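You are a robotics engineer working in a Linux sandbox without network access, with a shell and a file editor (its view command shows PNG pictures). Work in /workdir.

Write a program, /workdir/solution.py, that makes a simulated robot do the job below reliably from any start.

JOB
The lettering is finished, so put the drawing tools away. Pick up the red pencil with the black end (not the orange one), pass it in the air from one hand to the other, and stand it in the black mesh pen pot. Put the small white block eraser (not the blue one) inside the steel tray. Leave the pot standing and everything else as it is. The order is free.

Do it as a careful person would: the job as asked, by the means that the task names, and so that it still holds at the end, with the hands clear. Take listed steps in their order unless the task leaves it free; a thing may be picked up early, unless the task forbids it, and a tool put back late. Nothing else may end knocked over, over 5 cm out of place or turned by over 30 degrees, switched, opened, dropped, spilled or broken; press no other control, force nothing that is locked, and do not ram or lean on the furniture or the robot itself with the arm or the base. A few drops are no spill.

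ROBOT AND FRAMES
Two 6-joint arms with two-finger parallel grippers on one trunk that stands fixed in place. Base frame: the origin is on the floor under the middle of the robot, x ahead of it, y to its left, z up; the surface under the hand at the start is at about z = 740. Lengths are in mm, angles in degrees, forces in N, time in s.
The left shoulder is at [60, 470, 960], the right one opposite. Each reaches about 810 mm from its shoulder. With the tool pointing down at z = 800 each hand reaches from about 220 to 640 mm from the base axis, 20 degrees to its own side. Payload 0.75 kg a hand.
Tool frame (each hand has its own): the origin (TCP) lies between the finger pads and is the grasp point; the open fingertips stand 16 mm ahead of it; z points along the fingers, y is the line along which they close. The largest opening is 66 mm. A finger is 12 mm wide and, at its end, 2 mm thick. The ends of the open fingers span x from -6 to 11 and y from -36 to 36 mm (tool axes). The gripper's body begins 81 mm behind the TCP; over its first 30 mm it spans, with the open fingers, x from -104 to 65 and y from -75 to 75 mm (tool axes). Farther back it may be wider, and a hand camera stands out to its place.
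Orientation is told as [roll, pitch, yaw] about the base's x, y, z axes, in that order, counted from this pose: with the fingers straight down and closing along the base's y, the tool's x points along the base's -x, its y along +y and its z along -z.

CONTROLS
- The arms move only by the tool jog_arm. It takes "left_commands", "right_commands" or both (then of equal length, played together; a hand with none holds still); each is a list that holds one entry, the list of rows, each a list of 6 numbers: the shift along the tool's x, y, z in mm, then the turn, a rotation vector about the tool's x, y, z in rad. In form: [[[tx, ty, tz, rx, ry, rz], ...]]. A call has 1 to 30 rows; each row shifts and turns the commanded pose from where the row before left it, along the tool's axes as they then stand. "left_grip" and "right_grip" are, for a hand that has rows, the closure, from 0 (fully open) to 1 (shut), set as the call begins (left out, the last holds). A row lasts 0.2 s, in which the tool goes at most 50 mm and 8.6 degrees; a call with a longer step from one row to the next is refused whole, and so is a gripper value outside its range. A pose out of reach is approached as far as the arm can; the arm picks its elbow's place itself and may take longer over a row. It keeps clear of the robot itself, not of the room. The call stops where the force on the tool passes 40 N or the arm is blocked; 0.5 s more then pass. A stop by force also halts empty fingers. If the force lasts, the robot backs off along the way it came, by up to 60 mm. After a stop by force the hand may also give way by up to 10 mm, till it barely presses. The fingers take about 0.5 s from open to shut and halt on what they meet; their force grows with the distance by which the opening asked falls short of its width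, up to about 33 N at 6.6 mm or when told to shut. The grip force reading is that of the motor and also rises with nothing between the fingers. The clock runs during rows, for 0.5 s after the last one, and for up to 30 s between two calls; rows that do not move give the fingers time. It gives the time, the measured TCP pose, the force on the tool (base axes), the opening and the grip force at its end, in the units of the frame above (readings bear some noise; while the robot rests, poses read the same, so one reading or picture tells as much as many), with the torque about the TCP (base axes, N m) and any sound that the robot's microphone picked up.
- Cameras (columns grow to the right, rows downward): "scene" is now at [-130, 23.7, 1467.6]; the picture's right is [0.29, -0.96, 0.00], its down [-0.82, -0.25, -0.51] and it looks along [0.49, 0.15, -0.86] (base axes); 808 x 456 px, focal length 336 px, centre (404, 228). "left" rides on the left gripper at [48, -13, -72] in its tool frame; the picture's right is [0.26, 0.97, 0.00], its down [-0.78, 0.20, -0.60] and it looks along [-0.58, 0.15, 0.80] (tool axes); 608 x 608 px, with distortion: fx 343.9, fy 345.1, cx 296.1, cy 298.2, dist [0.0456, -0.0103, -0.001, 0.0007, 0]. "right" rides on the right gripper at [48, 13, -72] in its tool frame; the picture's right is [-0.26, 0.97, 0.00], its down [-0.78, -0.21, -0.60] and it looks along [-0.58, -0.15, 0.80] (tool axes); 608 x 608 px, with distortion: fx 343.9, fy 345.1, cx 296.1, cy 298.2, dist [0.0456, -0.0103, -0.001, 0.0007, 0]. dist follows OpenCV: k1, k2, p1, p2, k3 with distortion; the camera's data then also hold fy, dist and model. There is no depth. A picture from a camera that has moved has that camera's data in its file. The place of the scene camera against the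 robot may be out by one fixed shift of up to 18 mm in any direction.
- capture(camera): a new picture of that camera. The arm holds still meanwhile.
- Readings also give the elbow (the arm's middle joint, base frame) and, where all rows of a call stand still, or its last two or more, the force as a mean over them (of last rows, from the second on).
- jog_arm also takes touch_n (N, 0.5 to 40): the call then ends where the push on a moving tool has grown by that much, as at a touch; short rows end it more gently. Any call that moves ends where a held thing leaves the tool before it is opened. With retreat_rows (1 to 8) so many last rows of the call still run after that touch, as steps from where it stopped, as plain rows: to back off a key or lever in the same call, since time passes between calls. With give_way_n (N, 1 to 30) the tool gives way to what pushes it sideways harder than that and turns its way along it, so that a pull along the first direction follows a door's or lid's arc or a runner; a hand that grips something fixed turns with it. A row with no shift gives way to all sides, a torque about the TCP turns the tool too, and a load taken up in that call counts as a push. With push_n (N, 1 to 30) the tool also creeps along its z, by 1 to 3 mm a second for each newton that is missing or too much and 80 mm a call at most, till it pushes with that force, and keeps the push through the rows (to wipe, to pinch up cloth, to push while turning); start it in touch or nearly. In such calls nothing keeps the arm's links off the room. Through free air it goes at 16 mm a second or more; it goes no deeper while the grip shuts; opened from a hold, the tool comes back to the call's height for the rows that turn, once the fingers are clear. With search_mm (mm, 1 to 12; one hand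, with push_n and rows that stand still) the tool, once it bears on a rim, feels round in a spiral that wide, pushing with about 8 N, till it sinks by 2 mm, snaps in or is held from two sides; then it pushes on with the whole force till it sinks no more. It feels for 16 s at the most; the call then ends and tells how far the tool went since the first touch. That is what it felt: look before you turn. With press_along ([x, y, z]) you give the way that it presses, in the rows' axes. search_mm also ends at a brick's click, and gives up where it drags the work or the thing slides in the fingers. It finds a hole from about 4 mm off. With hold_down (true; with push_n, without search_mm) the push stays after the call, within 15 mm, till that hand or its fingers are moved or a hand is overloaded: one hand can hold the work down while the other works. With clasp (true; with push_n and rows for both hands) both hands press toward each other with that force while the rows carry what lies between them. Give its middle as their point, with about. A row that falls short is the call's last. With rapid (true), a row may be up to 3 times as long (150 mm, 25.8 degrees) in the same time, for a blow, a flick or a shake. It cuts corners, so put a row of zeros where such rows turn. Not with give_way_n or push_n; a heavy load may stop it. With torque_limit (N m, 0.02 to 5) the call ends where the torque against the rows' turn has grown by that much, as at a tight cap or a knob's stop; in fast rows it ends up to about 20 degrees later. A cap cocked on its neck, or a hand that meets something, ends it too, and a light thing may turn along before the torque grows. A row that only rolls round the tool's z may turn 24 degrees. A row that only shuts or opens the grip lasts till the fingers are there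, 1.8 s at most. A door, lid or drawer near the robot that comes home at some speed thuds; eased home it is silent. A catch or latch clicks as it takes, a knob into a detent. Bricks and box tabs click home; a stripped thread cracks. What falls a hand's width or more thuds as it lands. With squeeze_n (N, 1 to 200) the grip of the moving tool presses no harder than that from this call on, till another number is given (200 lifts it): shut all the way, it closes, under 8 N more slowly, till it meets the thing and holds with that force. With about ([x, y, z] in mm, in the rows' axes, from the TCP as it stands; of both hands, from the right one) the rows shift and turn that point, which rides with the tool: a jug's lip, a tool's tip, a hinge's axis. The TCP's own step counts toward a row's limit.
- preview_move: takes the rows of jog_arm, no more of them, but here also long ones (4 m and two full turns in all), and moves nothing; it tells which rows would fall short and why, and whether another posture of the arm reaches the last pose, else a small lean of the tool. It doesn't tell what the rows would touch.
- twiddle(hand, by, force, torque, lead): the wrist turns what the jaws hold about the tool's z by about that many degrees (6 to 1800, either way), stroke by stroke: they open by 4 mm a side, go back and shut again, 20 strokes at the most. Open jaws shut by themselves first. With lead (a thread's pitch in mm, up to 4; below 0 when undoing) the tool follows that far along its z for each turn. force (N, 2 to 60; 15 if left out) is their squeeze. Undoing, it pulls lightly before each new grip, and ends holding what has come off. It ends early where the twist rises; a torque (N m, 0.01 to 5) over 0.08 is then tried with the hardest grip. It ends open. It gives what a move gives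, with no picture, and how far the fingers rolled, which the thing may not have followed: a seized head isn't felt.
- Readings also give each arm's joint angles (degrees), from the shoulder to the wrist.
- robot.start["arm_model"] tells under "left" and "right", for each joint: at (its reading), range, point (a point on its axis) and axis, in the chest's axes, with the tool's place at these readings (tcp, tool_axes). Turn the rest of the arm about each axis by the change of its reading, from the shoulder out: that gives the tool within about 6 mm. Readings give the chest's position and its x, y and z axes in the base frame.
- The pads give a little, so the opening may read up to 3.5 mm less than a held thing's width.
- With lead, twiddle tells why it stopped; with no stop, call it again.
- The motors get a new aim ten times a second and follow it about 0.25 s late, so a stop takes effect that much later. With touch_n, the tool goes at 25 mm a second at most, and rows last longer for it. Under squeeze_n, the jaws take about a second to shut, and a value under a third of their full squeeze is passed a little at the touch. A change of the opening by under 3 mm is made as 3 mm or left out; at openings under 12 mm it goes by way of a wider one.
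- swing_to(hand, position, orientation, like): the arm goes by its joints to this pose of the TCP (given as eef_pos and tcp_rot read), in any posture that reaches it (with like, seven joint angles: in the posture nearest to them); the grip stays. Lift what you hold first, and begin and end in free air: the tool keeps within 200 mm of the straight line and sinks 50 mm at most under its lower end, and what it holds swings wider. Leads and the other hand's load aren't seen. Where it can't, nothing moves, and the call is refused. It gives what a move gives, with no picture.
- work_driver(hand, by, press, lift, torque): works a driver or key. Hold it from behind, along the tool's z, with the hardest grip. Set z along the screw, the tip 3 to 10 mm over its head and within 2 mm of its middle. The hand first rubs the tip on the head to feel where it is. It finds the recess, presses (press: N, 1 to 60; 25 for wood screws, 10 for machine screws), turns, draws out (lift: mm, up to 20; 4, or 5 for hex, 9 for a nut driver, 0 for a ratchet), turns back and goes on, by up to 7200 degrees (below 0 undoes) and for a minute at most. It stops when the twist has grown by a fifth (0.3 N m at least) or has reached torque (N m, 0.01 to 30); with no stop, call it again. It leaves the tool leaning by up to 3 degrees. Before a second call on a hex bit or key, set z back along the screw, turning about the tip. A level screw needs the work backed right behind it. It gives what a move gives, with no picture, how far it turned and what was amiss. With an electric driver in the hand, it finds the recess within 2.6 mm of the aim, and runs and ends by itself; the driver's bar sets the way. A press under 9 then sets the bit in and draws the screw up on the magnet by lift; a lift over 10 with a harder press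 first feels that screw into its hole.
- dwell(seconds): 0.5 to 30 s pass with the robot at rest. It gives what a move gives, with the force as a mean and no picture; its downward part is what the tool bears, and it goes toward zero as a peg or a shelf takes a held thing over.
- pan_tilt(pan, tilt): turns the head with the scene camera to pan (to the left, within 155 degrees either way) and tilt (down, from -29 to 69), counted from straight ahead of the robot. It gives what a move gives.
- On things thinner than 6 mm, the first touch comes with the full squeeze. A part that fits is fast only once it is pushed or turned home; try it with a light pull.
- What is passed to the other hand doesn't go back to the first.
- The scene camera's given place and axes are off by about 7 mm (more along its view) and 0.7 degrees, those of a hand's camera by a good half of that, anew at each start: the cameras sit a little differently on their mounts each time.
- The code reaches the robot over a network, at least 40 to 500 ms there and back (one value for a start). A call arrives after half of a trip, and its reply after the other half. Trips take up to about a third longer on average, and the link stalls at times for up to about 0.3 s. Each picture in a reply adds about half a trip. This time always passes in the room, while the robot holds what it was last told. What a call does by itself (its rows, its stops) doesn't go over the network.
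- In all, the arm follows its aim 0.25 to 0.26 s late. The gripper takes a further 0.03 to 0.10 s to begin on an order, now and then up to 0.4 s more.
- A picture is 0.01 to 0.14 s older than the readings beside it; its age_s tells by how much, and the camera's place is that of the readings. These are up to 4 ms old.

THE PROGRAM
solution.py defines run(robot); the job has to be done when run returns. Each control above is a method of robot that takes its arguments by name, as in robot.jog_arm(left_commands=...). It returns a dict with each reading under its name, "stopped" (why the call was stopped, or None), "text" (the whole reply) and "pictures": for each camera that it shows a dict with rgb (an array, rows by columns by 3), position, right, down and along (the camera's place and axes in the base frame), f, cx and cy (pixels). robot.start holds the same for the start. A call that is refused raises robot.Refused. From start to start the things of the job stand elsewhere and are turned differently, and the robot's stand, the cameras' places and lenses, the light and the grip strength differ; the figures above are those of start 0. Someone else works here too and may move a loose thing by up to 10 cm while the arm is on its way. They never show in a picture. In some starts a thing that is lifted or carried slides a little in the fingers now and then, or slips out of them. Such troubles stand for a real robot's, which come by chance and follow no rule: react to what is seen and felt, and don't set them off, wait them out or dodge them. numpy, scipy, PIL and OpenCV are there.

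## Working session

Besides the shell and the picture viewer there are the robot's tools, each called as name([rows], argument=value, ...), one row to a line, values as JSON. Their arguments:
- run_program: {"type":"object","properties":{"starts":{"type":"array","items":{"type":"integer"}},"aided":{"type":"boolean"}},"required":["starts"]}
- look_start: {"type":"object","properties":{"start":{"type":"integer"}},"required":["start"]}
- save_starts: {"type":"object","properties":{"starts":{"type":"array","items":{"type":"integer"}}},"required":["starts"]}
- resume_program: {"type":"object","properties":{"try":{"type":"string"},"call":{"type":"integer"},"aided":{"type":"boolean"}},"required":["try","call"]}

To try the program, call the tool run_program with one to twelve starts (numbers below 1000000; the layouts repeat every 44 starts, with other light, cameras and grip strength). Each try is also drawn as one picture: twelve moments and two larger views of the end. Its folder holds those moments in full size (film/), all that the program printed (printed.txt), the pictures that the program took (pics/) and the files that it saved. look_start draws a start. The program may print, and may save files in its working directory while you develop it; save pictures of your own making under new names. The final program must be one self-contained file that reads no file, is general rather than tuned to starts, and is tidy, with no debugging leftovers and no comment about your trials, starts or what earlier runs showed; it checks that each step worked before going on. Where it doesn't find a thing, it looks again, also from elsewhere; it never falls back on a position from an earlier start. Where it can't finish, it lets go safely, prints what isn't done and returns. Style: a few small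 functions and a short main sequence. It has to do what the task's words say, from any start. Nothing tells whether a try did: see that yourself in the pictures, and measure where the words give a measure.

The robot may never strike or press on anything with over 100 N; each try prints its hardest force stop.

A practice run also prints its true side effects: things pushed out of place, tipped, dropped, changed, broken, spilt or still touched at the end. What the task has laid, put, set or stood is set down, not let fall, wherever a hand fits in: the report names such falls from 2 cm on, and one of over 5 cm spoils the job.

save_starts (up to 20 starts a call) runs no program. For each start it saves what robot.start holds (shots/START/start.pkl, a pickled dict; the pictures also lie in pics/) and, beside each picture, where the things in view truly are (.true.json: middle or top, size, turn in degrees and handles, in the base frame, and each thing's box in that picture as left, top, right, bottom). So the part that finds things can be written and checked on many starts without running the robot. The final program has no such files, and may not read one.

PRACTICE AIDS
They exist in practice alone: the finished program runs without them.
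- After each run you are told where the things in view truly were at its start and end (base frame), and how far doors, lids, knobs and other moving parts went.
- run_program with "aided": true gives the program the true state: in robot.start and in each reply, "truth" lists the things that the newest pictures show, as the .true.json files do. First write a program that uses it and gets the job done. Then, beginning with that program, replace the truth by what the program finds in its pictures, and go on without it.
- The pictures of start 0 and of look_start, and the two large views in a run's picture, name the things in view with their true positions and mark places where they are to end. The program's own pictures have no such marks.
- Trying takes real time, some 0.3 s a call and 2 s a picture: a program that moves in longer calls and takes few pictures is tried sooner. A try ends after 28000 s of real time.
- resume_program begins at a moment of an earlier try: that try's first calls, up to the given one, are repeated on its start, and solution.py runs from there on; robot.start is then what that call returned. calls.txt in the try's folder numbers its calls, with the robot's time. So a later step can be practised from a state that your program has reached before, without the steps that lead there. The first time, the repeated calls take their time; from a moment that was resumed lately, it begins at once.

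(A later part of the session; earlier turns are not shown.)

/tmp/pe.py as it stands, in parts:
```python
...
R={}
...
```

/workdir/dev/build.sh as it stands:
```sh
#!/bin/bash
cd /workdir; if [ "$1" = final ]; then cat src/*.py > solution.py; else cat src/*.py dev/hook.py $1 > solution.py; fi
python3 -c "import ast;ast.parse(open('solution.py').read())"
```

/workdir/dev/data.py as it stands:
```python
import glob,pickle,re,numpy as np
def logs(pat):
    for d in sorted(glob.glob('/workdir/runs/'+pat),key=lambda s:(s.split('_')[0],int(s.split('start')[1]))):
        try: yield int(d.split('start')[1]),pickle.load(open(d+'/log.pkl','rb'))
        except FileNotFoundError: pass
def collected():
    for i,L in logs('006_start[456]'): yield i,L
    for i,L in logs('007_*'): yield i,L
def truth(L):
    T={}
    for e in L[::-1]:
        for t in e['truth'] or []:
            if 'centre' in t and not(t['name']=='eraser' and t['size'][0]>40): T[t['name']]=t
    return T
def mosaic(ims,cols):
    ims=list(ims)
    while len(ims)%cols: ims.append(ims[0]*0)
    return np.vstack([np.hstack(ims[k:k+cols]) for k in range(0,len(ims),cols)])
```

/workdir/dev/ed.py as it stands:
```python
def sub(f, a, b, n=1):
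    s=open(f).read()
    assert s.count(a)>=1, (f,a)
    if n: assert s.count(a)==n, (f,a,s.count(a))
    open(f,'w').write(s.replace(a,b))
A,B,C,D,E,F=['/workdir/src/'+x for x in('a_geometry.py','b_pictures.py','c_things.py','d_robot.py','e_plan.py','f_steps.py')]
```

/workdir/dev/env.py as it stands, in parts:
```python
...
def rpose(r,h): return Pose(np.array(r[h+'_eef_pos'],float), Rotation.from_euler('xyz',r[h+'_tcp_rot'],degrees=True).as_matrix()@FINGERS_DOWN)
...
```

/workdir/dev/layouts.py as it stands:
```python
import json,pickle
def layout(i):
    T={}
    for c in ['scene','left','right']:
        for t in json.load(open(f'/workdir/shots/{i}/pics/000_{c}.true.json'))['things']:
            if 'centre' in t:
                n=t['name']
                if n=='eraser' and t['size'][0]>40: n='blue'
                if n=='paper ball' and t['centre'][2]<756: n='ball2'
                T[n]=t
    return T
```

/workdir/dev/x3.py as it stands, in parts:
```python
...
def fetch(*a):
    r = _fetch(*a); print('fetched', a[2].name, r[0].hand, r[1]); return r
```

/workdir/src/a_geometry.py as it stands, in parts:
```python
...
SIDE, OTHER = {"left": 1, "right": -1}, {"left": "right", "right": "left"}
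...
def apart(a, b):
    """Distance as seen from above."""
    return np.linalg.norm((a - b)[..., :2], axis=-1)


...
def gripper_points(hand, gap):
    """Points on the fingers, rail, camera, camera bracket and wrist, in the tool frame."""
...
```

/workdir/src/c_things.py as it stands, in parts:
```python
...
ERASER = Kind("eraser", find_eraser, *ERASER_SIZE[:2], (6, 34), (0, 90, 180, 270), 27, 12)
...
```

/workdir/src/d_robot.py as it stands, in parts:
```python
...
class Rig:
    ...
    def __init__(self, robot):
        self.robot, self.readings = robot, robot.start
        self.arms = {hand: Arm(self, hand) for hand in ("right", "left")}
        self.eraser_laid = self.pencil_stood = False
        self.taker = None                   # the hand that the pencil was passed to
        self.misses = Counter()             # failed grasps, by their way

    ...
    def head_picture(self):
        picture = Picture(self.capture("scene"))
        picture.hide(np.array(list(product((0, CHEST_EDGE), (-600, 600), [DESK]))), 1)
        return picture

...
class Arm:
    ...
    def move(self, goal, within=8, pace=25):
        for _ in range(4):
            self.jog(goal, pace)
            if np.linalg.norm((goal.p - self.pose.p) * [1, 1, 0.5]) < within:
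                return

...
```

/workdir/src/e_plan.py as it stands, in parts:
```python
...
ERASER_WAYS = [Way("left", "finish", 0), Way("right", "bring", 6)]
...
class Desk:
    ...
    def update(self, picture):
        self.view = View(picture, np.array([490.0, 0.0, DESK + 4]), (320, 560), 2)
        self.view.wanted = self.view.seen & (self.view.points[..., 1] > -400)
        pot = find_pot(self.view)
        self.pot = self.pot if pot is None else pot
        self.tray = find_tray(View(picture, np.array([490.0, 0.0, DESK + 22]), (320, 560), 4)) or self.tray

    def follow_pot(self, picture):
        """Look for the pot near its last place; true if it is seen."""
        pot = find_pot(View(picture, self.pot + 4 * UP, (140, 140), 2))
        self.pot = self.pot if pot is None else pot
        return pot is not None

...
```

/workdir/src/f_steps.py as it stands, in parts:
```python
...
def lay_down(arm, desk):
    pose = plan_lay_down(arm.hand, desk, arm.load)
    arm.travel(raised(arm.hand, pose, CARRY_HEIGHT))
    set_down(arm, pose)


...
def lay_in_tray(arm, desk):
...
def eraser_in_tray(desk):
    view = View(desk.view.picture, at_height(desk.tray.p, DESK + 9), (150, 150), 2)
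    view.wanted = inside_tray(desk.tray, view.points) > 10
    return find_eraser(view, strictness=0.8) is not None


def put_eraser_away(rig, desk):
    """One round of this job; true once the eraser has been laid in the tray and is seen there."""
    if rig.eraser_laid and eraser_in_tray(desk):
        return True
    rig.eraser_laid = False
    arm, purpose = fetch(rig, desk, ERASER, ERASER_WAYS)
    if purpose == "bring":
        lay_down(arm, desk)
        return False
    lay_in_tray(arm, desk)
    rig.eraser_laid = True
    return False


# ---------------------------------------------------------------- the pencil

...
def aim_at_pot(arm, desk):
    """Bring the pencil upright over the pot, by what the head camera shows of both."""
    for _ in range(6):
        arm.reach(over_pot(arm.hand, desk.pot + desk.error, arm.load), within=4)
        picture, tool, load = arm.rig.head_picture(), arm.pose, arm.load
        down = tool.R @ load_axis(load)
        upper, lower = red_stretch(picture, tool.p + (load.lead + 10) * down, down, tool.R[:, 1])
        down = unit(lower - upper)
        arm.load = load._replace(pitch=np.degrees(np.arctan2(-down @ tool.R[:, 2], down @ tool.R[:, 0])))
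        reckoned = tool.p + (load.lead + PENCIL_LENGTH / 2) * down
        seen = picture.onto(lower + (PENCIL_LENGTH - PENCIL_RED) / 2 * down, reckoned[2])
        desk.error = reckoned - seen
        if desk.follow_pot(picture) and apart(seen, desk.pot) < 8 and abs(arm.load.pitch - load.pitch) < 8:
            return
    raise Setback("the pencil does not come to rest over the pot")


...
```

```bash
cd /workdir && cat > /tmp/e4.py <<'EOF'
exec(open('/workdir/dev/ed.py').read())
sub(D,'self.eraser_laid = self.pencil_stood = False','self.eraser_lifted = self.pencil_stood = False')
s=open(F).read()
a=s.index('def put_eraser_away'); b=s.index('# ---------------------------------------------------------------- the pencil')
s=s[:a]+'''def put_eraser_away(rig, desk):
    """One round of this job; true once the eraser is seen in the tray."""
    if rig.eraser_lifted and eraser_in_tray(desk):
        return True
    arm, purpose = fetch(rig, desk, ERASER, ERASER_WAYS)
    rig.eraser_lifted = True
    if purpose == "bring":
        lay_down(arm, desk)
    else:
        lay_in_tray(arm, desk)
    return False


'''+s[b:]
open(F,'w').write(s)
sub(F,'''        if desk.follow_pot(picture) and apart(seen, desk.pot) < 8 and abs(arm.load.pitch - load.pitch) < 8:
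            return
''','''        if not desk.follow_pot(picture):    # the hand itself may hide it
            arm.move(tool._replace(p=tool.p + 170 * SIDE[arm.hand] * Y), within=30)
            desk.update(arm.rig.head_picture())
        elif apart(seen, desk.pot) < 8 and abs(arm.load.pitch - load.pitch) < 8:
            return
''')
EOF
python3 /tmp/e4.py && dev/build.sh && rm -rf dev/src_022 && cp -r src dev/src_022; python3 -c "print([132+k for k in (2,5,7,9,11,12,15,16,17,23,24,25)], [(132+k)%44 for k in (2,5)])"
```

```text
[134, 137, 139, 141, 143, 144, 147, 148, 149, 155, 156, 157] [2, 5]
```

run_program(starts=[134,137,139,141,143,144,147,148,149,155,156,157])

```text
start 134: the program ran to its end; ended at 224 s after 128 calls; force stops 0; side effects: none; picture: runs/022_start134/film.png
truly, at the start (base frame, mm): HB pencil middle [503.0, -291.0, 744.0], turned 140.0 degrees; pen pot top [470.0, -166.0, 744.0], turned 135.0 degrees; eraser middle [544.0, -115.0, 745.0], turned -25.0 degrees; steel tray top [395.0, 218.0, 744.0], turned -166.0 degrees; pen pot middle [470.0, -166.0, 789.0], turned 135.0 degrees; paper ball middle [438.0, -367.0, 757.0]; sponge middle [339.0, -453.0, 756.0]; steel tray middle [395.0, 218.0, 753.0], turned -166.0 degrees; practice sheet middle [523.0, -494.0, 740.0], its own corners [[544.0, -368.0, 740.0], [396.0, -516.0, 740.0], [501.0, -621.0, 740.0], [649.0, -472.0, 740.0]], 100% lying open; pot sharpener middle [462.0, 231.0, 760.0], turned -135.0 degrees; paper ball middle [312.0, -551.0, 755.0]
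truly, at the end (base frame, mm): HB pencil middle [453.0, -164.0, 830.0], turned -9.0 degrees; pen pot top [460.0, -169.0, 744.0], turned 136.0 degrees; eraser middle [373.0, 207.0, 749.0], turned 141.0 degrees; steel tray top [395.0, 218.0, 744.0], turned -166.0 degrees; sponge middle [339.0, -453.0, 756.0]; paper ball middle [312.0, -551.0, 755.0]; paper ball middle [438.0, -367.0, 757.0]; steel tray middle [395.0, 218.0, 753.0], turned -166.0 degrees; pot sharpener middle [462.0, 231.0, 760.0], turned -135.0 degrees; practice sheet middle [523.0, -494.0, 740.0], its own corners [[544.0, -368.0, 740.0], [396.0, -516.0, 740.0], [501.0, -621.0, 740.0], [649.0, -472.0, 740.0]], 100% lying open; ruler middle [540.0, 280.0, 764.0], turned -111.0 degrees; pen pot middle [460.0, -169.0, 789.0], turned 136.0 degrees; shavings drawer middle [414.0, -710.0, 763.0], slid to 0.0 (shut 0.0, open 46.0); sharpener crank middle [372.0, -759.0, 801.0], turned to 0.0 degrees (shut 0.0, open 360.0)
truly, parts that move: shavings drawer slides from 0 (shut) to 46 (open) mm: 0 at the start, 0 to 0 on the way, 0 at the end; sharpener crank turns from 0 (shut) to 360 (open) degrees: 0 at the start, 0 to 0 on the way, 0 at the end

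start 137: the program ran to its end; ended at 193 s after 105 calls; force stops 0; side effects: none; picture: runs/022_start137/film.png
truly, at the start (base frame, mm): HB pencil middle [630.0, -225.0, 744.0], turned 84.0 degrees; pen pot top [305.0, -51.0, 744.0], turned -6.0 degrees; eraser middle [493.0, -53.0, 745.0], turned 111.0 degrees; steel tray top [360.0, 253.0, 744.0], turned -166.0 degrees; pot sharpener middle [426.0, 267.0, 760.0], turned -135.0 degrees; steel tray middle [360.0, 253.0, 753.0], turned -166.0 degrees; ruler middle [505.0, 315.0, 764.0], turned -112.0 degrees; paper ball middle [403.0, -332.0, 757.0]; pen pot middle [305.0, -51.0, 789.0], turned -6.0 degrees; sponge middle [304.0, -417.0, 756.0]; practice sheet middle [487.0, -459.0, 740.0], its own corners [[509.0, -332.0, 740.0], [361.0, -481.0, 740.0], [465.0, -585.0, 740.0], [614.0, -437.0, 740.0]], 100% lying open; paper ball middle [276.0, -516.0, 755.0]; 2B pencil middle [622.0, -509.0, 744.0], turned -131.0 degrees
truly, at the end (base frame, mm): HB pencil middle [296.0, -40.0, 814.0], turned 119.0 degrees; eraser middle [341.0, 248.0, 749.0], turned 132.0 degrees; steel tray top [359.0, 252.0, 744.0], turned -166.0 degrees; sponge middle [304.0, -417.0, 756.0]; paper ball middle [276.0, -516.0, 755.0]; paper ball middle [403.0, -332.0, 757.0]; steel tray middle [359.0, 252.0, 753.0], turned -166.0 degrees; pot sharpener middle [426.0, 266.0, 760.0], turned -135.0 degrees; practice sheet middle [487.0, -459.0, 740.0], its own corners [[509.0, -332.0, 740.0], [361.0, -481.0, 740.0], [465.0, -585.0, 740.0], [614.0, -437.0, 740.0]], 100% lying open; ruler middle [505.0, 314.0, 764.0], turned -111.0 degrees; shavings drawer middle [379.0, -675.0, 763.0], slid to 0.0 (shut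 0.0, open 46.0); sharpener crank middle [337.0, -724.0, 801.0], turned to 0.0 degrees (shut 0.0, open 360.0); pen pot middle [306.0, -51.0, 789.0], turned -6.0 degrees; 2B pencil middle [622.0, -509.0, 744.0], turned -131.0 degrees; 4B pencil middle [649.0, -522.0, 744.0], turned -137.0 degrees
truly, parts that move: shavings drawer slides from 0 (shut) to 46 (open) mm: 0 at the start, 0 to 0 on the way, 0 at the end; sharpener crank turns from 0 (shut) to 360 (open) degrees: 0 at the start, 0 to 0 on the way, 0 at the end; clip jaw turns from 0 (shut) to 40 (open) degrees: -0 at the start, -0 to -0 on the way, -0 at the end

start 139: the program ran to its end; ended at 154 s after 98 calls; force stops 0; side effects: none; picture: runs/022_start139/film.png
truly, at the start (base frame, mm): HB pencil middle [534.0, -218.0, 744.0], turned 160.0 degrees; pen pot top [325.0, -5.0, 744.0], turned 116.0 degrees; eraser middle [601.0, 96.0, 745.0], turned 168.0 degrees; steel tray top [395.0, 289.0, 744.0], turned -166.0 degrees; sharpener crank middle [373.0, -688.0, 801.0], turned to 0.0 degrees (shut 0.0, open 360.0); shavings drawer middle [415.0, -639.0, 763.0], slid to 0.0 (shut 0.0, open 46.0); glue stick middle [545.0, -735.0, 788.0], turned -135.0 degrees; steel tray middle [395.0, 289.0, 753.0], turned -166.0 degrees; pot sharpener middle [462.0, 302.0, 760.0], turned -135.0 degrees; pen pot middle [325.0, -5.0, 789.0], turned 116.0 degrees; paper ball middle [312.0, -480.0, 755.0]; ruler middle [540.0, 350.0, 764.0], turned -112.0 degrees; sponge middle [339.0, -382.0, 756.0]; marker pen middle [654.0, -654.0, 749.0], turned -130.0 degrees; practice sheet middle [523.0, -423.0, 740.0], its own corners [[545.0, -297.0, 740.0], [396.0, -445.0, 740.0], [501.0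, -550.0, 740.0], [649.0, -402.0, 740.0]], 100% lying open; masking tape middle [721.0, -707.0, 752.0], turned -135.0 degrees
truly, at the end (base frame, mm): HB pencil middle [327.0, -7.0, 830.0], turned -7.0 degrees; pen pot top [325.0, -5.0, 744.0], turned 116.0 degrees; eraser middle [361.0, 281.0, 749.0], turned 152.0 degrees; steel tray top [395.0, 289.0, 744.0], turned -166.0 degrees; paper ball middle [312.0, -480.0, 755.0]; sponge middle [339.0, -382.0, 756.0]; steel tray middle [395.0, 289.0, 753.0], turned -166.0 degrees; paper ball middle [438.0, -296.0, 757.0]; pot sharpener middle [462.0, 302.0, 760.0], turned -135.0 degrees; sharpener crank middle [373.0, -688.0, 801.0], turned to 0.0 degrees (shut 0.0, open 360.0); shavings drawer middle [415.0, -639.0, 763.0], slid to 0.0 (shut 0.0, open 46.0); practice sheet middle [523.0, -423.0, 740.0], its own corners [[545.0, -297.0, 740.0], [396.0, -445.0, 740.0], [501.0, -550.0, 740.0], [649.0, -402.0, 740.0]], 100% lying open; ruler middle [540.0, 350.0, 764.0], turned -111.0 degrees; 2B pencil middle [658.0, -474.0, 744.0], turned -131.0 degrees
truly, parts that move: sharpener crank turns from 0 (shut) to 360 (open) degrees: 0 at the start, 0 to 0 on the way, 0 at the end; shavings drawer slides from 0 (shut) to 46 (open) mm: 0 at the start, 0 to 0 on the way, 0 at the end

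start 141: the program ran to its end; ended at 187 s after 105 calls; force stops 0; side effects: none; picture: runs/022_start141/film.png
truly, at the start (base frame, mm): HB pencil middle [595.0, -209.0, 744.0], turned 69.0 degrees; pen pot top [430.0, -140.0, 744.0], turned -167.0 degrees; eraser middle [545.0, -12.0, 745.0], turned 144.0 degrees; steel tray top [360.0, 253.0, 744.0], turned -166.0 degrees; sharpener crank middle [337.0, -724.0, 801.0], turned to 0.0 degrees (shut 0.0, open 360.0); shavings drawer middle [379.0, -675.0, 763.0], slid to 0.0 (shut 0.0, open 46.0); glue stick middle [509.0, -771.0, 788.0], turned -135.0 degrees; steel tray middle [360.0, 253.0, 753.0], turned -166.0 degrees; paper ball middle [276.0, -516.0, 755.0]; pot sharpener middle [426.0, 267.0, 760.0], turned -135.0 degrees; pen pot middle [430.0, -140.0, 789.0], turned -167.0 degrees; ruler middle [505.0, 315.0, 764.0], turned -112.0 degrees; sponge middle [304.0, -417.0, 756.0]; marker pen middle [619.0, -689.0, 749.0], turned -130.0 degrees
truly, at the end (base frame, mm): HB pencil middle [412.0, -117.0, 814.0], turned 113.0 degrees; eraser middle [341.0, 243.0, 749.0], turned 138.0 degrees; steel tray top [360.0, 253.0, 744.0], turned -166.0 degrees; sponge middle [304.0, -417.0, 756.0]; paper ball middle [276.0, -516.0, 755.0]; paper ball middle [403.0, -332.0, 757.0]; steel tray middle [360.0, 253.0, 753.0], turned -166.0 degrees; pot sharpener middle [426.0, 267.0, 760.0], turned -135.0 degrees; practice sheet middle [487.0, -459.0, 740.0], its own corners [[509.0, -332.0, 740.0], [361.0, -481.0, 740.0], [465.0, -585.0, 740.0], [614.0, -437.0, 740.0]], 100% lying open; ruler middle [505.0, 315.0, 764.0], turned -111.0 degrees; shavings drawer middle [379.0, -675.0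, 763.0], slid to 0.0 (shut 0.0, open 46.0); sharpener crank middle [337.0, -724.0, 801.0], turned to 0.0 degrees (shut 0.0, open 360.0); pen pot middle [417.0, -130.0, 789.0], turned 175.0 degrees; 2B pencil middle [622.0, -509.0, 744.0], turned -131.0 degrees; 4B pencil middle [649.0, -522.0, 744.0], turned -137.0 degrees
truly, parts that move: sharpener crank turns from 0 (shut) to 360 (open) degrees: 0 at the start, 0 to 0 on the way, 0 at the end; shavings drawer slides from 0 (shut) to 46 (open) mm: 0 at the start, 0 to 0 on the way, 0 at the end

start 143: the program ran to its end; ended at 259 s after 129 calls; force stops 0; side effects: none; picture: runs/022_start143/film.png
truly, at the start (base frame, mm): HB pencil middle [541.0, -207.0, 744.0], turned -28.0 degrees; pen pot top [277.0, -66.0, 744.0], turned -111.0 degrees; eraser middle [497.0, -74.0, 745.0], turned -180.0 degrees; steel tray top [360.0, 253.0, 744.0], turned -166.0 degrees; pot sharpener middle [426.0, 267.0, 760.0], turned -135.0 degrees; steel tray middle [360.0, 253.0, 753.0], turned -166.0 degrees; pen pot middle [277.0, -66.0, 789.0], turned -111.0 degrees; ruler middle [505.0, 315.0, 764.0], turned -112.0 degrees; paper ball middle [403.0, -332.0, 757.0]; sponge middle [304.0, -417.0, 756.0]
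truly, at the end (base frame, mm): HB pencil middle [271.0, -52.0, 814.0], turned 90.0 degrees; eraser middle [334.0, 238.0, 749.0], turned -40.0 degrees; steel tray top [360.0, 253.0, 744.0], turned -166.0 degrees; sponge middle [304.0, -417.0, 756.0]; paper ball middle [277.0, -516.0, 755.0]; paper ball middle [403.0, -332.0, 757.0]; steel tray middle [360.0, 253.0, 753.0], turned -166.0 degrees; pot sharpener middle [426.0, 267.0, 760.0], turned -135.0 degrees; practice sheet middle [487.0, -459.0, 740.0], its own corners [[509.0, -332.0, 740.0], [361.0, -481.0, 740.0], [465.0, -585.0, 740.0], [614.0, -437.0, 740.0]], 100% lying open; ruler middle [505.0, 315.0, 764.0], turned -111.0 degrees; shavings drawer middle [379.0, -675.0, 763.0], slid to 0.0 (shut 0.0, open 46.0); sharpener crank middle [337.0, -724.0, 801.0], turned to 0.0 degrees (shut 0.0, open 360.0); pen pot middle [277.0, -67.0, 789.0], turned -111.0 degrees; 2B pencil middle [622.0, -509.0, 744.0], turned -131.0 degrees; 4B pencil middle [649.0, -522.0, 744.0], turned -137.0 degrees
truly, parts that move: shavings drawer slides from 0 (shut) to 46 (open) mm: 0 at the start, 0 to 0 on the way, 0 at the end; sharpener crank turns from 0 (shut) to 360 (open) degrees: 0 at the start, 0 to 0 on the way, 0 at the end

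start 144: the program ran to its end; ended at 214 s after 132 calls; force stops 0; side effects: none; picture: runs/022_start144/film.png
truly, at the start (base frame, mm): HB pencil middle [562.0, -211.0, 744.0], turned 22.0 degrees; pen pot top [302.0, -29.0, 744.0], turned 148.0 degrees; eraser middle [561.0, -73.0, 745.0], turned 152.0 degrees; steel tray top [360.0, 253.0, 744.0], turned -166.0 degrees; paper ball middle [403.0, -332.0, 757.0]; pen pot middle [302.0, -29.0, 789.0], turned 148.0 degrees; sponge middle [304.0, -417.0, 756.0]; steel tray middle [360.0, 253.0, 753.0], turned -166.0 degrees; pot sharpener middle [426.0, 267.0, 760.0], turned -135.0 degrees; practice sheet middle [487.0, -459.0, 740.0], its own corners [[509.0, -332.0, 740.0], [361.0, -481.0, 740.0], [465.0, -585.0, 740.0], [614.0, -437.0, 740.0]], 100% lying open; ruler middle [505.0, 315.0, 764.0], turned -112.0 degrees; paper ball middle [276.0, -516.0, 755.0]; 2B pencil middle [622.0, -509.0, 744.0], turned -131.0 degrees; eraser middle [728.0, -424.0, 746.0], turned -110.0 degrees
truly, at the end (base frame, mm): HB pencil middle [315.0, -34.0, 814.0], turned -16.0 degrees; pen pot top [302.0, -29.0, 744.0], turned 148.0 degrees; eraser middle [364.0, 241.0, 749.0], turned 145.0 degrees; steel tray top [360.0, 253.0, 744.0], turned -166.0 degrees; sponge middle [304.0, -417.0, 756.0]; paper ball middle [276.0, -516.0, 755.0]; paper ball middle [403.0, -332.0, 757.0]; steel tray middle [360.0, 253.0, 753.0], turned -166.0 degrees; pot sharpener middle [426.0, 267.0, 760.0], turned -135.0 degrees; practice sheet middle [487.0, -459.0, 740.0], its own corners [[509.0, -332.0, 740.0], [361.0, -481.0, 740.0], [465.0, -585.0, 740.0], [614.0, -437.0, 740.0]], 100% lying open; ruler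 middle [505.0, 315.0, 764.0], turned -112.0 degrees; shavings drawer middle [379.0, -675.0, 763.0], slid to 0.0 (shut 0.0, open 46.0); sharpener crank middle [337.0, -724.0, 801.0], turned to 0.0 degrees (shut 0.0, open 360.0); 2B pencil middle [622.0, -509.0, 744.0], turned -131.0 degrees; pen pot middle [302.0, -29.0, 789.0], turned 148.0 degrees; 4B pencil middle [649.0, -522.0, 744.0], turned -137.0 degrees
truly, parts that move: shavings drawer slides from 0 (shut) to 46 (open) mm: 0 at the start, 0 to 0 on the way, 0 at the end; sharpener crank turns from 0 (shut) to 360 (open) degrees: 0 at the start, 0 to 0 on the way, 0 at the end

start 147: the program ran to its end; ended at 223 s after 124 calls; force stops 0; side effects: none; picture: runs/022_start147/film.png
truly, at the start (base frame, mm): HB pencil middle [515.0, -264.0, 744.0], turned 138.0 degrees; pen pot top [334.0, -69.0, 744.0], turned 9.0 degrees; eraser middle [514.0, -70.0, 745.0], turned 149.0 degrees; steel tray top [360.0, 253.0, 744.0], turned -166.0 degrees; pot sharpener middle [426.0, 267.0, 760.0], turned -135.0 degrees; steel tray middle [360.0, 253.0, 753.0], turned -166.0 degrees; pen pot middle [334.0, -69.0, 789.0], turned 9.0 degrees; ruler middle [505.0, 315.0, 764.0], turned -112.0 degrees; paper ball middle [403.0, -332.0, 757.0]; sponge middle [304.0, -417.0, 756.0]
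truly, at the end (base frame, mm): HB pencil middle [339.0, -69.0, 830.0], turned 43.0 degrees; eraser middle [345.0, 248.0, 749.0], turned 143.0 degrees; steel tray top [360.0, 253.0, 744.0], turned -166.0 degrees; sponge middle [304.0, -417.0, 756.0]; paper ball middle [276.0, -516.0, 755.0]; paper ball middle [403.0, -332.0, 757.0]; steel tray middle [360.0, 253.0, 753.0], turned -166.0 degrees; pot sharpener middle [426.0, 267.0, 760.0], turned -135.0 degrees; practice sheet middle [487.0, -459.0, 740.0], its own corners [[509.0, -332.0, 740.0], [361.0, -481.0, 740.0], [465.0, -585.0, 740.0], [614.0, -437.0, 740.0]], 100% lying open; ruler middle [505.0, 315.0, 764.0], turned -111.0 degrees; shavings drawer middle [379.0, -675.0, 763.0], slid to 0.0 (shut 0.0, open 46.0); sharpener crank middle [337.0, -724.0, 801.0], turned to 0.0 degrees (shut 0.0, open 360.0); pen pot middle [334.0, -69.0, 789.0], turned 9.0 degrees; 2B pencil middle [622.0, -509.0, 744.0], turned -131.0 degrees; 4B pencil middle [649.0, -522.0, 744.0], turned -137.0 degrees
truly, parts that move: shavings drawer slides from 0 (shut) to 46 (open) mm: 0 at the start, 0 to 0 on the way, 0 at the end; sharpener crank turns from 0 (shut) to 360 (open) degrees: 0 at the start, 0 to 0 on the way, 0 at the end

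start 148: the program ran to its end; ended at 252 s after 148 calls; force stops 0; side effects: none; picture: runs/022_start148/film.png
truly, at the start (base frame, mm): HB pencil middle [566.0, -226.0, 744.0], turned -143.0 degrees; pen pot top [383.0, -91.0, 744.0], turned -29.0 degrees; eraser middle [468.0, -130.0, 745.0], turned 156.0 degrees; steel tray top [430.0, 253.0, 744.0], turned -166.0 degrees; steel tray middle [430.0, 253.0, 753.0], turned -166.0 degrees; pot sharpener middle [497.0, 267.0, 760.0], turned -135.0 degrees; pen pot middle [383.0, -91.0, 789.0], turned -29.0 degrees; paper ball middle [473.0, -332.0, 757.0]; sponge middle [375.0, -417.0, 756.0]; ruler middle [575.0, 315.0, 764.0], turned -112.0 degrees; paper ball middle [347.0, -516.0, 755.0]; practice sheet middle [558.0, -459.0, 740.0], its own corners [[580.0, -332.0, 740.0], [431.0, -481.0, 740.0], [536.0, -585.0, 740.0], [684.0, -437.0, 740.0]], 100% lying open
truly, at the end (base frame, mm): HB pencil middle [383.0, -91.0, 830.0], turned -15.0 degrees; pen pot top [383.0, -91.0, 744.0], turned -29.0 degrees; eraser middle [411.0, 259.0, 749.0], turned -28.0 degrees; steel tray top [430.0, 253.0, 744.0], turned -166.0 degrees; sponge middle [375.0, -417.0, 756.0]; paper ball middle [347.0, -516.0, 755.0]; paper ball middle [473.0, -332.0, 757.0]; steel tray middle [430.0, 253.0, 753.0], turned -166.0 degrees; pot sharpener middle [497.0, 267.0, 760.0], turned -135.0 degrees; practice sheet middle [558.0, -459.0, 740.0], its own corners [[580.0, -332.0, 740.0], [431.0, -481.0, 740.0], [536.0, -585.0, 740.0], [684.0, -437.0, 740.0]], 100% lying open; ruler middle [575.0, 315.0, 764.0], turned -111.0 degrees; shavings drawer middle [450.0, -675.0, 763.0], slid to 0.0 (shut 0.0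, open 46.0); sharpener crank middle [408.0, -724.0, 801.0], turned to 0.0 degrees (shut 0.0, open 360.0); pen pot middle [383.0, -91.0, 789.0], turned -29.0 degrees
truly, parts that move: shavings drawer slides from 0 (shut) to 46 (open) mm: 0 at the start, 0 to 0 on the way, 0 at the end; sharpener crank turns from 0 (shut) to 360 (open) degrees: 0 at the start, 0 to 0 on the way, 0 at the end
Setback: the right arm does not get to its goal

start 149: the program ran to its end; ended at 164 s after 104 calls; force stops 0; side effects: none; picture: runs/022_start149/film.png
truly, at the start (base frame, mm): HB pencil middle [602.0, -225.0, 744.0], turned 74.0 degrees; eraser middle [542.0, 86.0, 745.0], turned -38.0 degrees; steel tray top [395.0, 289.0, 744.0], turned -166.0 degrees; steel tray middle [395.0, 289.0, 753.0], turned -166.0 degrees; pot sharpener middle [462.0, 302.0, 760.0], turned -135.0 degrees; pen pot middle [449.0, -105.0, 789.0], turned -61.0 degrees; ruler middle [540.0, 350.0, 764.0], turned -112.0 degrees; paper ball middle [438.0, -296.0, 757.0]; sponge middle [339.0, -382.0, 756.0]
truly, at the end (base frame, mm): HB pencil middle [439.0, -83.0, 814.0], turned 111.0 degrees; eraser middle [378.0, 291.0, 749.0], turned -30.0 degrees; steel tray top [395.0, 289.0, 744.0], turned -166.0 degrees; sponge middle [339.0, -382.0, 756.0]; paper ball middle [312.0, -480.0, 755.0]; steel tray middle [395.0, 289.0, 753.0], turned -166.0 degrees; paper ball middle [438.0, -296.0, 757.0]; pot sharpener middle [462.0, 302.0, 760.0], turned -135.0 degrees; sharpener crank middle [373.0, -688.0, 801.0], turned to 0.0 degrees (shut 0.0, open 360.0); shavings drawer middle [415.0, -639.0, 763.0], slid to 0.0 (shut 0.0, open 46.0); practice sheet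 middle [523.0, -423.0, 740.0], its own corners [[545.0, -297.0, 740.0], [396.0, -445.0, 740.0], [501.0, -550.0, 740.0], [649.0, -402.0, 740.0]], 100% lying open; ruler middle [540.0, 350.0, 764.0], turned -111.0 degrees; pen pot middle [443.0, -97.0, 789.0], turned -69.0 degrees; 2B pencil middle [658.0, -474.0, 744.0], turned -131.0 degrees
truly, parts that move: sharpener crank turns from 0 (shut) to 360 (open) degrees: 0 at the start, 0 to 0 on the way, 0 at the end; shavings drawer slides from 0 (shut) to 46 (open) mm: 0 at the start, 0 to 0 on the way, 0 at the end

start 155: the program ran to its end; ended at 161 s after 99 calls; force stops 0; side effects: none; picture: runs/022_start155/film.png
truly, at the start (base frame, mm): HB pencil middle [522.0, -215.0, 744.0], turned -144.0 degrees; pen pot top [305.0, -20.0, 744.0], turned -34.0 degrees; eraser middle [392.0, 13.0, 745.0], turned -83.0 degrees; steel tray top [395.0, 288.0, 744.0], turned -166.0 degrees; paper ball middle [438.0, -296.0, 757.0]; pen pot middle [305.0, -20.0, 789.0], turned -34.0 degrees; sponge middle [339.0, -382.0, 756.0]; steel tray middle [395.0, 288.0, 753.0], turned -166.0 degrees; pot sharpener middle [462.0, 302.0, 760.0], turned -135.0 degrees; practice sheet middle [523.0, -424.0, 740.0], its own corners [[544.0, -297.0, 740.0], [396.0, -445.0, 740.0], [501.0, -550.0, 740.0], [649.0, -402.0, 740.0]], 100% lying open; paper ball middle [312.0, -481.0, 755.0]; ruler middle [540.0, 350.0, 764.0], turned -112.0 degrees; 2B pencil middle [657.0, -474.0, 744.0], turned -131.0 degrees
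truly, at the end (base frame, mm): HB pencil middle [304.0, -19.0, 830.0], turned 13.0 degrees; eraser middle [382.0, 291.0, 749.0], turned -27.0 degrees; steel tray top [395.0, 288.0, 744.0], turned -166.0 degrees; paper ball middle [312.0, -481.0, 755.0]; sponge middle [339.0, -382.0, 756.0]; steel tray middle [395.0, 288.0, 753.0], turned -166.0 degrees; paper ball middle [438.0, -296.0, 757.0]; pot sharpener middle [462.0, 302.0, 760.0], turned -135.0 degrees; sharpener crank middle [372.0, -688.0, 801.0], turned to 0.0 degrees (shut 0.0, open 360.0); shavings drawer middle [414.0, -639.0, 763.0], slid to 0.0 (shut 0.0, open 46.0); practice sheet middle [523.0, -424.0, 740.0], its own corners [[544.0, -297.0, 740.0], [396.0, -445.0, 740.0], [501.0, -550.0, 740.0], [649.0, -402.0, 740.0]], 100% lying open; ruler middle [540.0, 350.0, 764.0], turned -111.0 degrees; 2B pencil middle [657.0, -474.0, 744.0], turned -131.0 degrees; pen pot middle [306.0, -20.0, 789.0], turned -34.0 degrees
truly, parts that move: sharpener crank turns from 0 (shut) to 360 (open) degrees: 0 at the start, 0 to 0 on the way, 0 at the end; shavings drawer slides from 0 (shut) to 46 (open) mm: 0 at the start, 0 to 0 on the way, 0 at the end

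start 156: the program ran to its end; ended at 152 s after 98 calls; force stops 0; side effects: none; picture: runs/022_start156/film.png
truly, at the start (base frame, mm): HB pencil middle [447.0, -227.0, 744.0], turned 41.0 degrees; pen pot top [352.0, -37.0, 744.0], turned 53.0 degrees; eraser middle [539.0, 79.0, 745.0], turned 60.0 degrees; steel tray top [395.0, 289.0, 744.0], turned -166.0 degrees; pen pot middle [352.0, -37.0, 789.0], turned 53.0 degrees; steel tray middle [395.0, 289.0, 753.0], turned -166.0 degrees; pot sharpener middle [462.0, 302.0, 760.0], turned -135.0 degrees; ruler middle [540.0, 350.0, 764.0], turned -112.0 degrees; paper ball middle [438.0, -296.0, 757.0]; sponge middle [339.0, -382.0, 756.0]
truly, at the end (base frame, mm): HB pencil middle [354.0, -23.0, 814.0], turned 79.0 degrees; pen pot top [352.0, -37.0, 744.0], turned 53.0 degrees; eraser middle [393.0, 286.0, 749.0], turned 75.0 degrees; steel tray top [395.0, 289.0, 744.0], turned -166.0 degrees; paper ball middle [312.0, -480.0, 755.0]; sponge middle [339.0, -382.0, 756.0]; steel tray middle [395.0, 289.0, 753.0], turned -166.0 degrees; paper ball middle [438.0, -296.0, 757.0]; pot sharpener middle [462.0, 302.0, 760.0], turned -135.0 degrees; sharpener crank middle [373.0, -688.0, 801.0], turned to 0.0 degrees (shut 0.0, open 360.0); shavings drawer middle [415.0, -639.0, 763.0], slid to 0.0 (shut 0.0, open 46.0); practice sheet middle [523.0, -423.0, 740.0], its own corners [[545.0, -297.0, 740.0], [396.0, -445.0, 740.0], [501.0, -550.0, 740.0], [649.0, -402.0, 740.0]], 100% lying open; ruler middle [540.0, 350.0, 764.0], turned -111.0 degrees; pen pot middle [352.0, -37.0, 789.0], turned 53.0 degrees; 2B pencil middle [658.0, -474.0, 744.0], turned -131.0 degrees
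truly, parts that move: sharpener crank turns from 0 (shut) to 360 (open) degrees: 0 at the start, 0 to 0 on the way, 0 at the end; shavings drawer slides from 0 (shut) to 46 (open) mm: 0 at the start, 0 to 0 on the way, 0 at the end

start 157: the program ran to its end; ended at 161 s after 106 calls; force stops 0; side effects: none; picture: runs/022_start157/film.png
truly, at the start (base frame, mm): HB pencil middle [491.0, -270.0, 744.0], turned -102.0 degrees; pen pot top [413.0, -191.0, 744.0], turned 54.0 degrees; eraser middle [390.0, -76.0, 745.0], turned -64.0 degrees; steel tray top [360.0, 253.0, 744.0], turned -166.0 degrees; pen pot middle [413.0, -191.0, 789.0], turned 54.0 degrees; paper ball middle [403.0, -332.0, 757.0]; sponge middle [304.0, -417.0, 756.0]; steel tray middle [360.0, 253.0, 753.0], turned -166.0 degrees; practice sheet middle [487.0, -459.0, 740.0], its own corners [[509.0, -332.0, 740.0], [361.0, -481.0, 740.0], [465.0, -585.0, 740.0], [614.0, -437.0, 740.0]], 100% lying open; pot sharpener middle [426.0, 267.0, 760.0], turned -135.0 degrees; paper ball middle [276.0, -516.0, 755.0]; ruler middle [505.0, 315.0, 764.0], turned -112.0 degrees; 2B pencil middle [622.0, -509.0, 744.0], turned -131.0 degrees
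truly, at the end (base frame, mm): HB pencil middle [390.0, -155.0, 827.0], turned -60.0 degrees; eraser middle [340.0, 243.0, 749.0], turned -39.0 degrees; steel tray top [360.0, 253.0, 744.0], turned -166.0 degrees; sponge middle [304.0, -417.0, 756.0]; paper ball middle [276.0, -516.0, 755.0]; paper ball middle [403.0, -332.0, 757.0]; steel tray middle [360.0, 253.0, 753.0], turned -166.0 degrees; pot sharpener middle [426.0, 267.0, 760.0], turned -135.0 degrees; practice sheet middle [487.0, -459.0, 740.0], its own corners [[509.0, -332.0, 740.0], [361.0, -481.0, 740.0], [465.0, -585.0, 740.0], [614.0, -437.0, 740.0]], 100% lying open; ruler middle [505.0, 315.0, 764.0], turned -111.0 degrees; pen pot middle [405.0, -179.0, 789.0], turned 46.0 degrees; shavings drawer middle [379.0, -675.0, 763.0], slid to 0.0 (shut 0.0, open 46.0); sharpener crank middle [337.0, -724.0, 801.0], turned to 0.0 degrees (shut 0.0, open 360.0); 2B pencil middle [622.0, -509.0, 744.0], turned -131.0 degrees; 4B pencil middle [649.0, -522.0, 744.0], turned -137.0 degrees
truly, parts that move: shavings drawer slides from 0 (shut) to 46 (open) mm: 0 at the start, 0 to 0 on the way, 0 at the end; sharpener crank turns from 0 (shut) to 360 (open) degrees: 0 at the start, 0 to 0 on the way, 0 at the end
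```

```bash
cd /workdir && cat > dev/potclear.py <<'EOF'
exec(open('/workdir/dev/env.py').read())
POT={2:(470,-166),9:(430,-140),17:(449,-105),25:(413,-191)}
for i,L in logs(sys.argv[1]):
    if i%44>31: continue
    pot=np.array(layout(i%44)['pen pot']['centre']); out=[]
    for n,e in enumerate(L):
        r=e['r']
        if 'left_eef_pos' not in r or n==0 or e['fn']=='capture': continue
        for h in('left','right'):
            t=rpose(r,h); sh=gripper_points(h,r[h+'_finger_gap']); P=t.p+sh@t.R.T
            off=np.maximum(apart(P,pot)-40,P[:,2]-838); k=off.argmin()
            if off[k]<24 and 'stand_in_pot' not in e['where']: out.append((round(off[k]),n,h[0],e['where'].split('/')[-3],sh[k].round().astype(int).tolist(),np.round(r[h+'_tcp_rot']).astype(int).tolist()))
    print(i,sorted(out)[:2])
EOF
python3 dev/potclear.py '022_*'; python3 dev/sum.py '022_*'
```

```text
134 [(-12, 17, 'r', 'fetch', [34, -43, -75], [12, -8, -3]), (-12, 18, 'r', 'fetch', [34, -43, -75], [12, -8, -3])]
137 []
139 []
141 []
143 []
144 [(19, 25, 'r', 'reach', [65, 28, -90], [0, -28, 54]), (19, 26, 'r', 'lay_down', [65, 28, -90], [0, -28, 54])]
147 [(22, 26, 'r', 'lay_down', [27, -75, -112], [7, -21, 26]), (22, 27, 'r', 'lay_down', [27, -75, -112], [6, -21, 26])]
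148 [(18, 16, 'r', 'fetch', [65, -2, -57], [6, 24, -31]), (18, 17, 'r', 'fetch', [65, -2, -57], [6, 24, -31])]
149 []
155 [(18, 15, 'l', 'reach', [-23, -45, -36], [-6, -36, -85]), (18, 16, 'l', 'fetch', [-23, -45, -36], [-6, -36, -84])]
156 []
157 []
134 19 z761; r18.2; 26 z760; 48 z759; l17.8; 57 z763; 80 z756; r7.0; l5.6; aim; aim; 119 z887
137 21 z762; l17.2; 29 z759; 52 z756; r6.8; l6.8; l2.8; aim; aim; 95 z878
139 20 z756; l17.6; 28 z769; 52 z756; r6.8; l4.0; aim; aim; 90 z890
141 19 z763; l18.0; 28 z768; 51 z758; r7.1; l6.2; l4.3; aim; 95 z876
143 21 z758; r17.6; 28 z757; 49 z761; l17.6; 57 z765; 81 z755; r6.9; l5.2; aim; aim; 120 z874
144 20 z754; r27.9; 27 z755; 48 z756; l17.4; 56 z761; 79 z756; r6.8; l1.6; l3.4; aim; aim; 123 z863
147 20 z757; r28.1; 27 z760; 48 z757; l17.6; 57 z760; 80 z755; r6.8; l3.5; aim; 116 z883
148 20 z750; r18.2; 23 REF; 42 z768; 63 z759; l18.2; 71 z767; 94 z756; r6.9; l1.7; l4.0; aim; aim; 138 z875
149 19 z758; l17.2; 28 z767; 51 z756; r6.8; l4.0; aim; aim; 94 z865
155 20 z757; l18.0; 28 z775; 51 z756; r6.8; l3.6; aim; aim; 90 z884
156 19 z758; l28.1; 27 z768; 50 z757; r6.7; l2.4; aim; aim; 89 z870
157 20 z764; l17.1; 30 z764; 54 z760; r6.6; l5.2; aim; aim; 96 z886
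```

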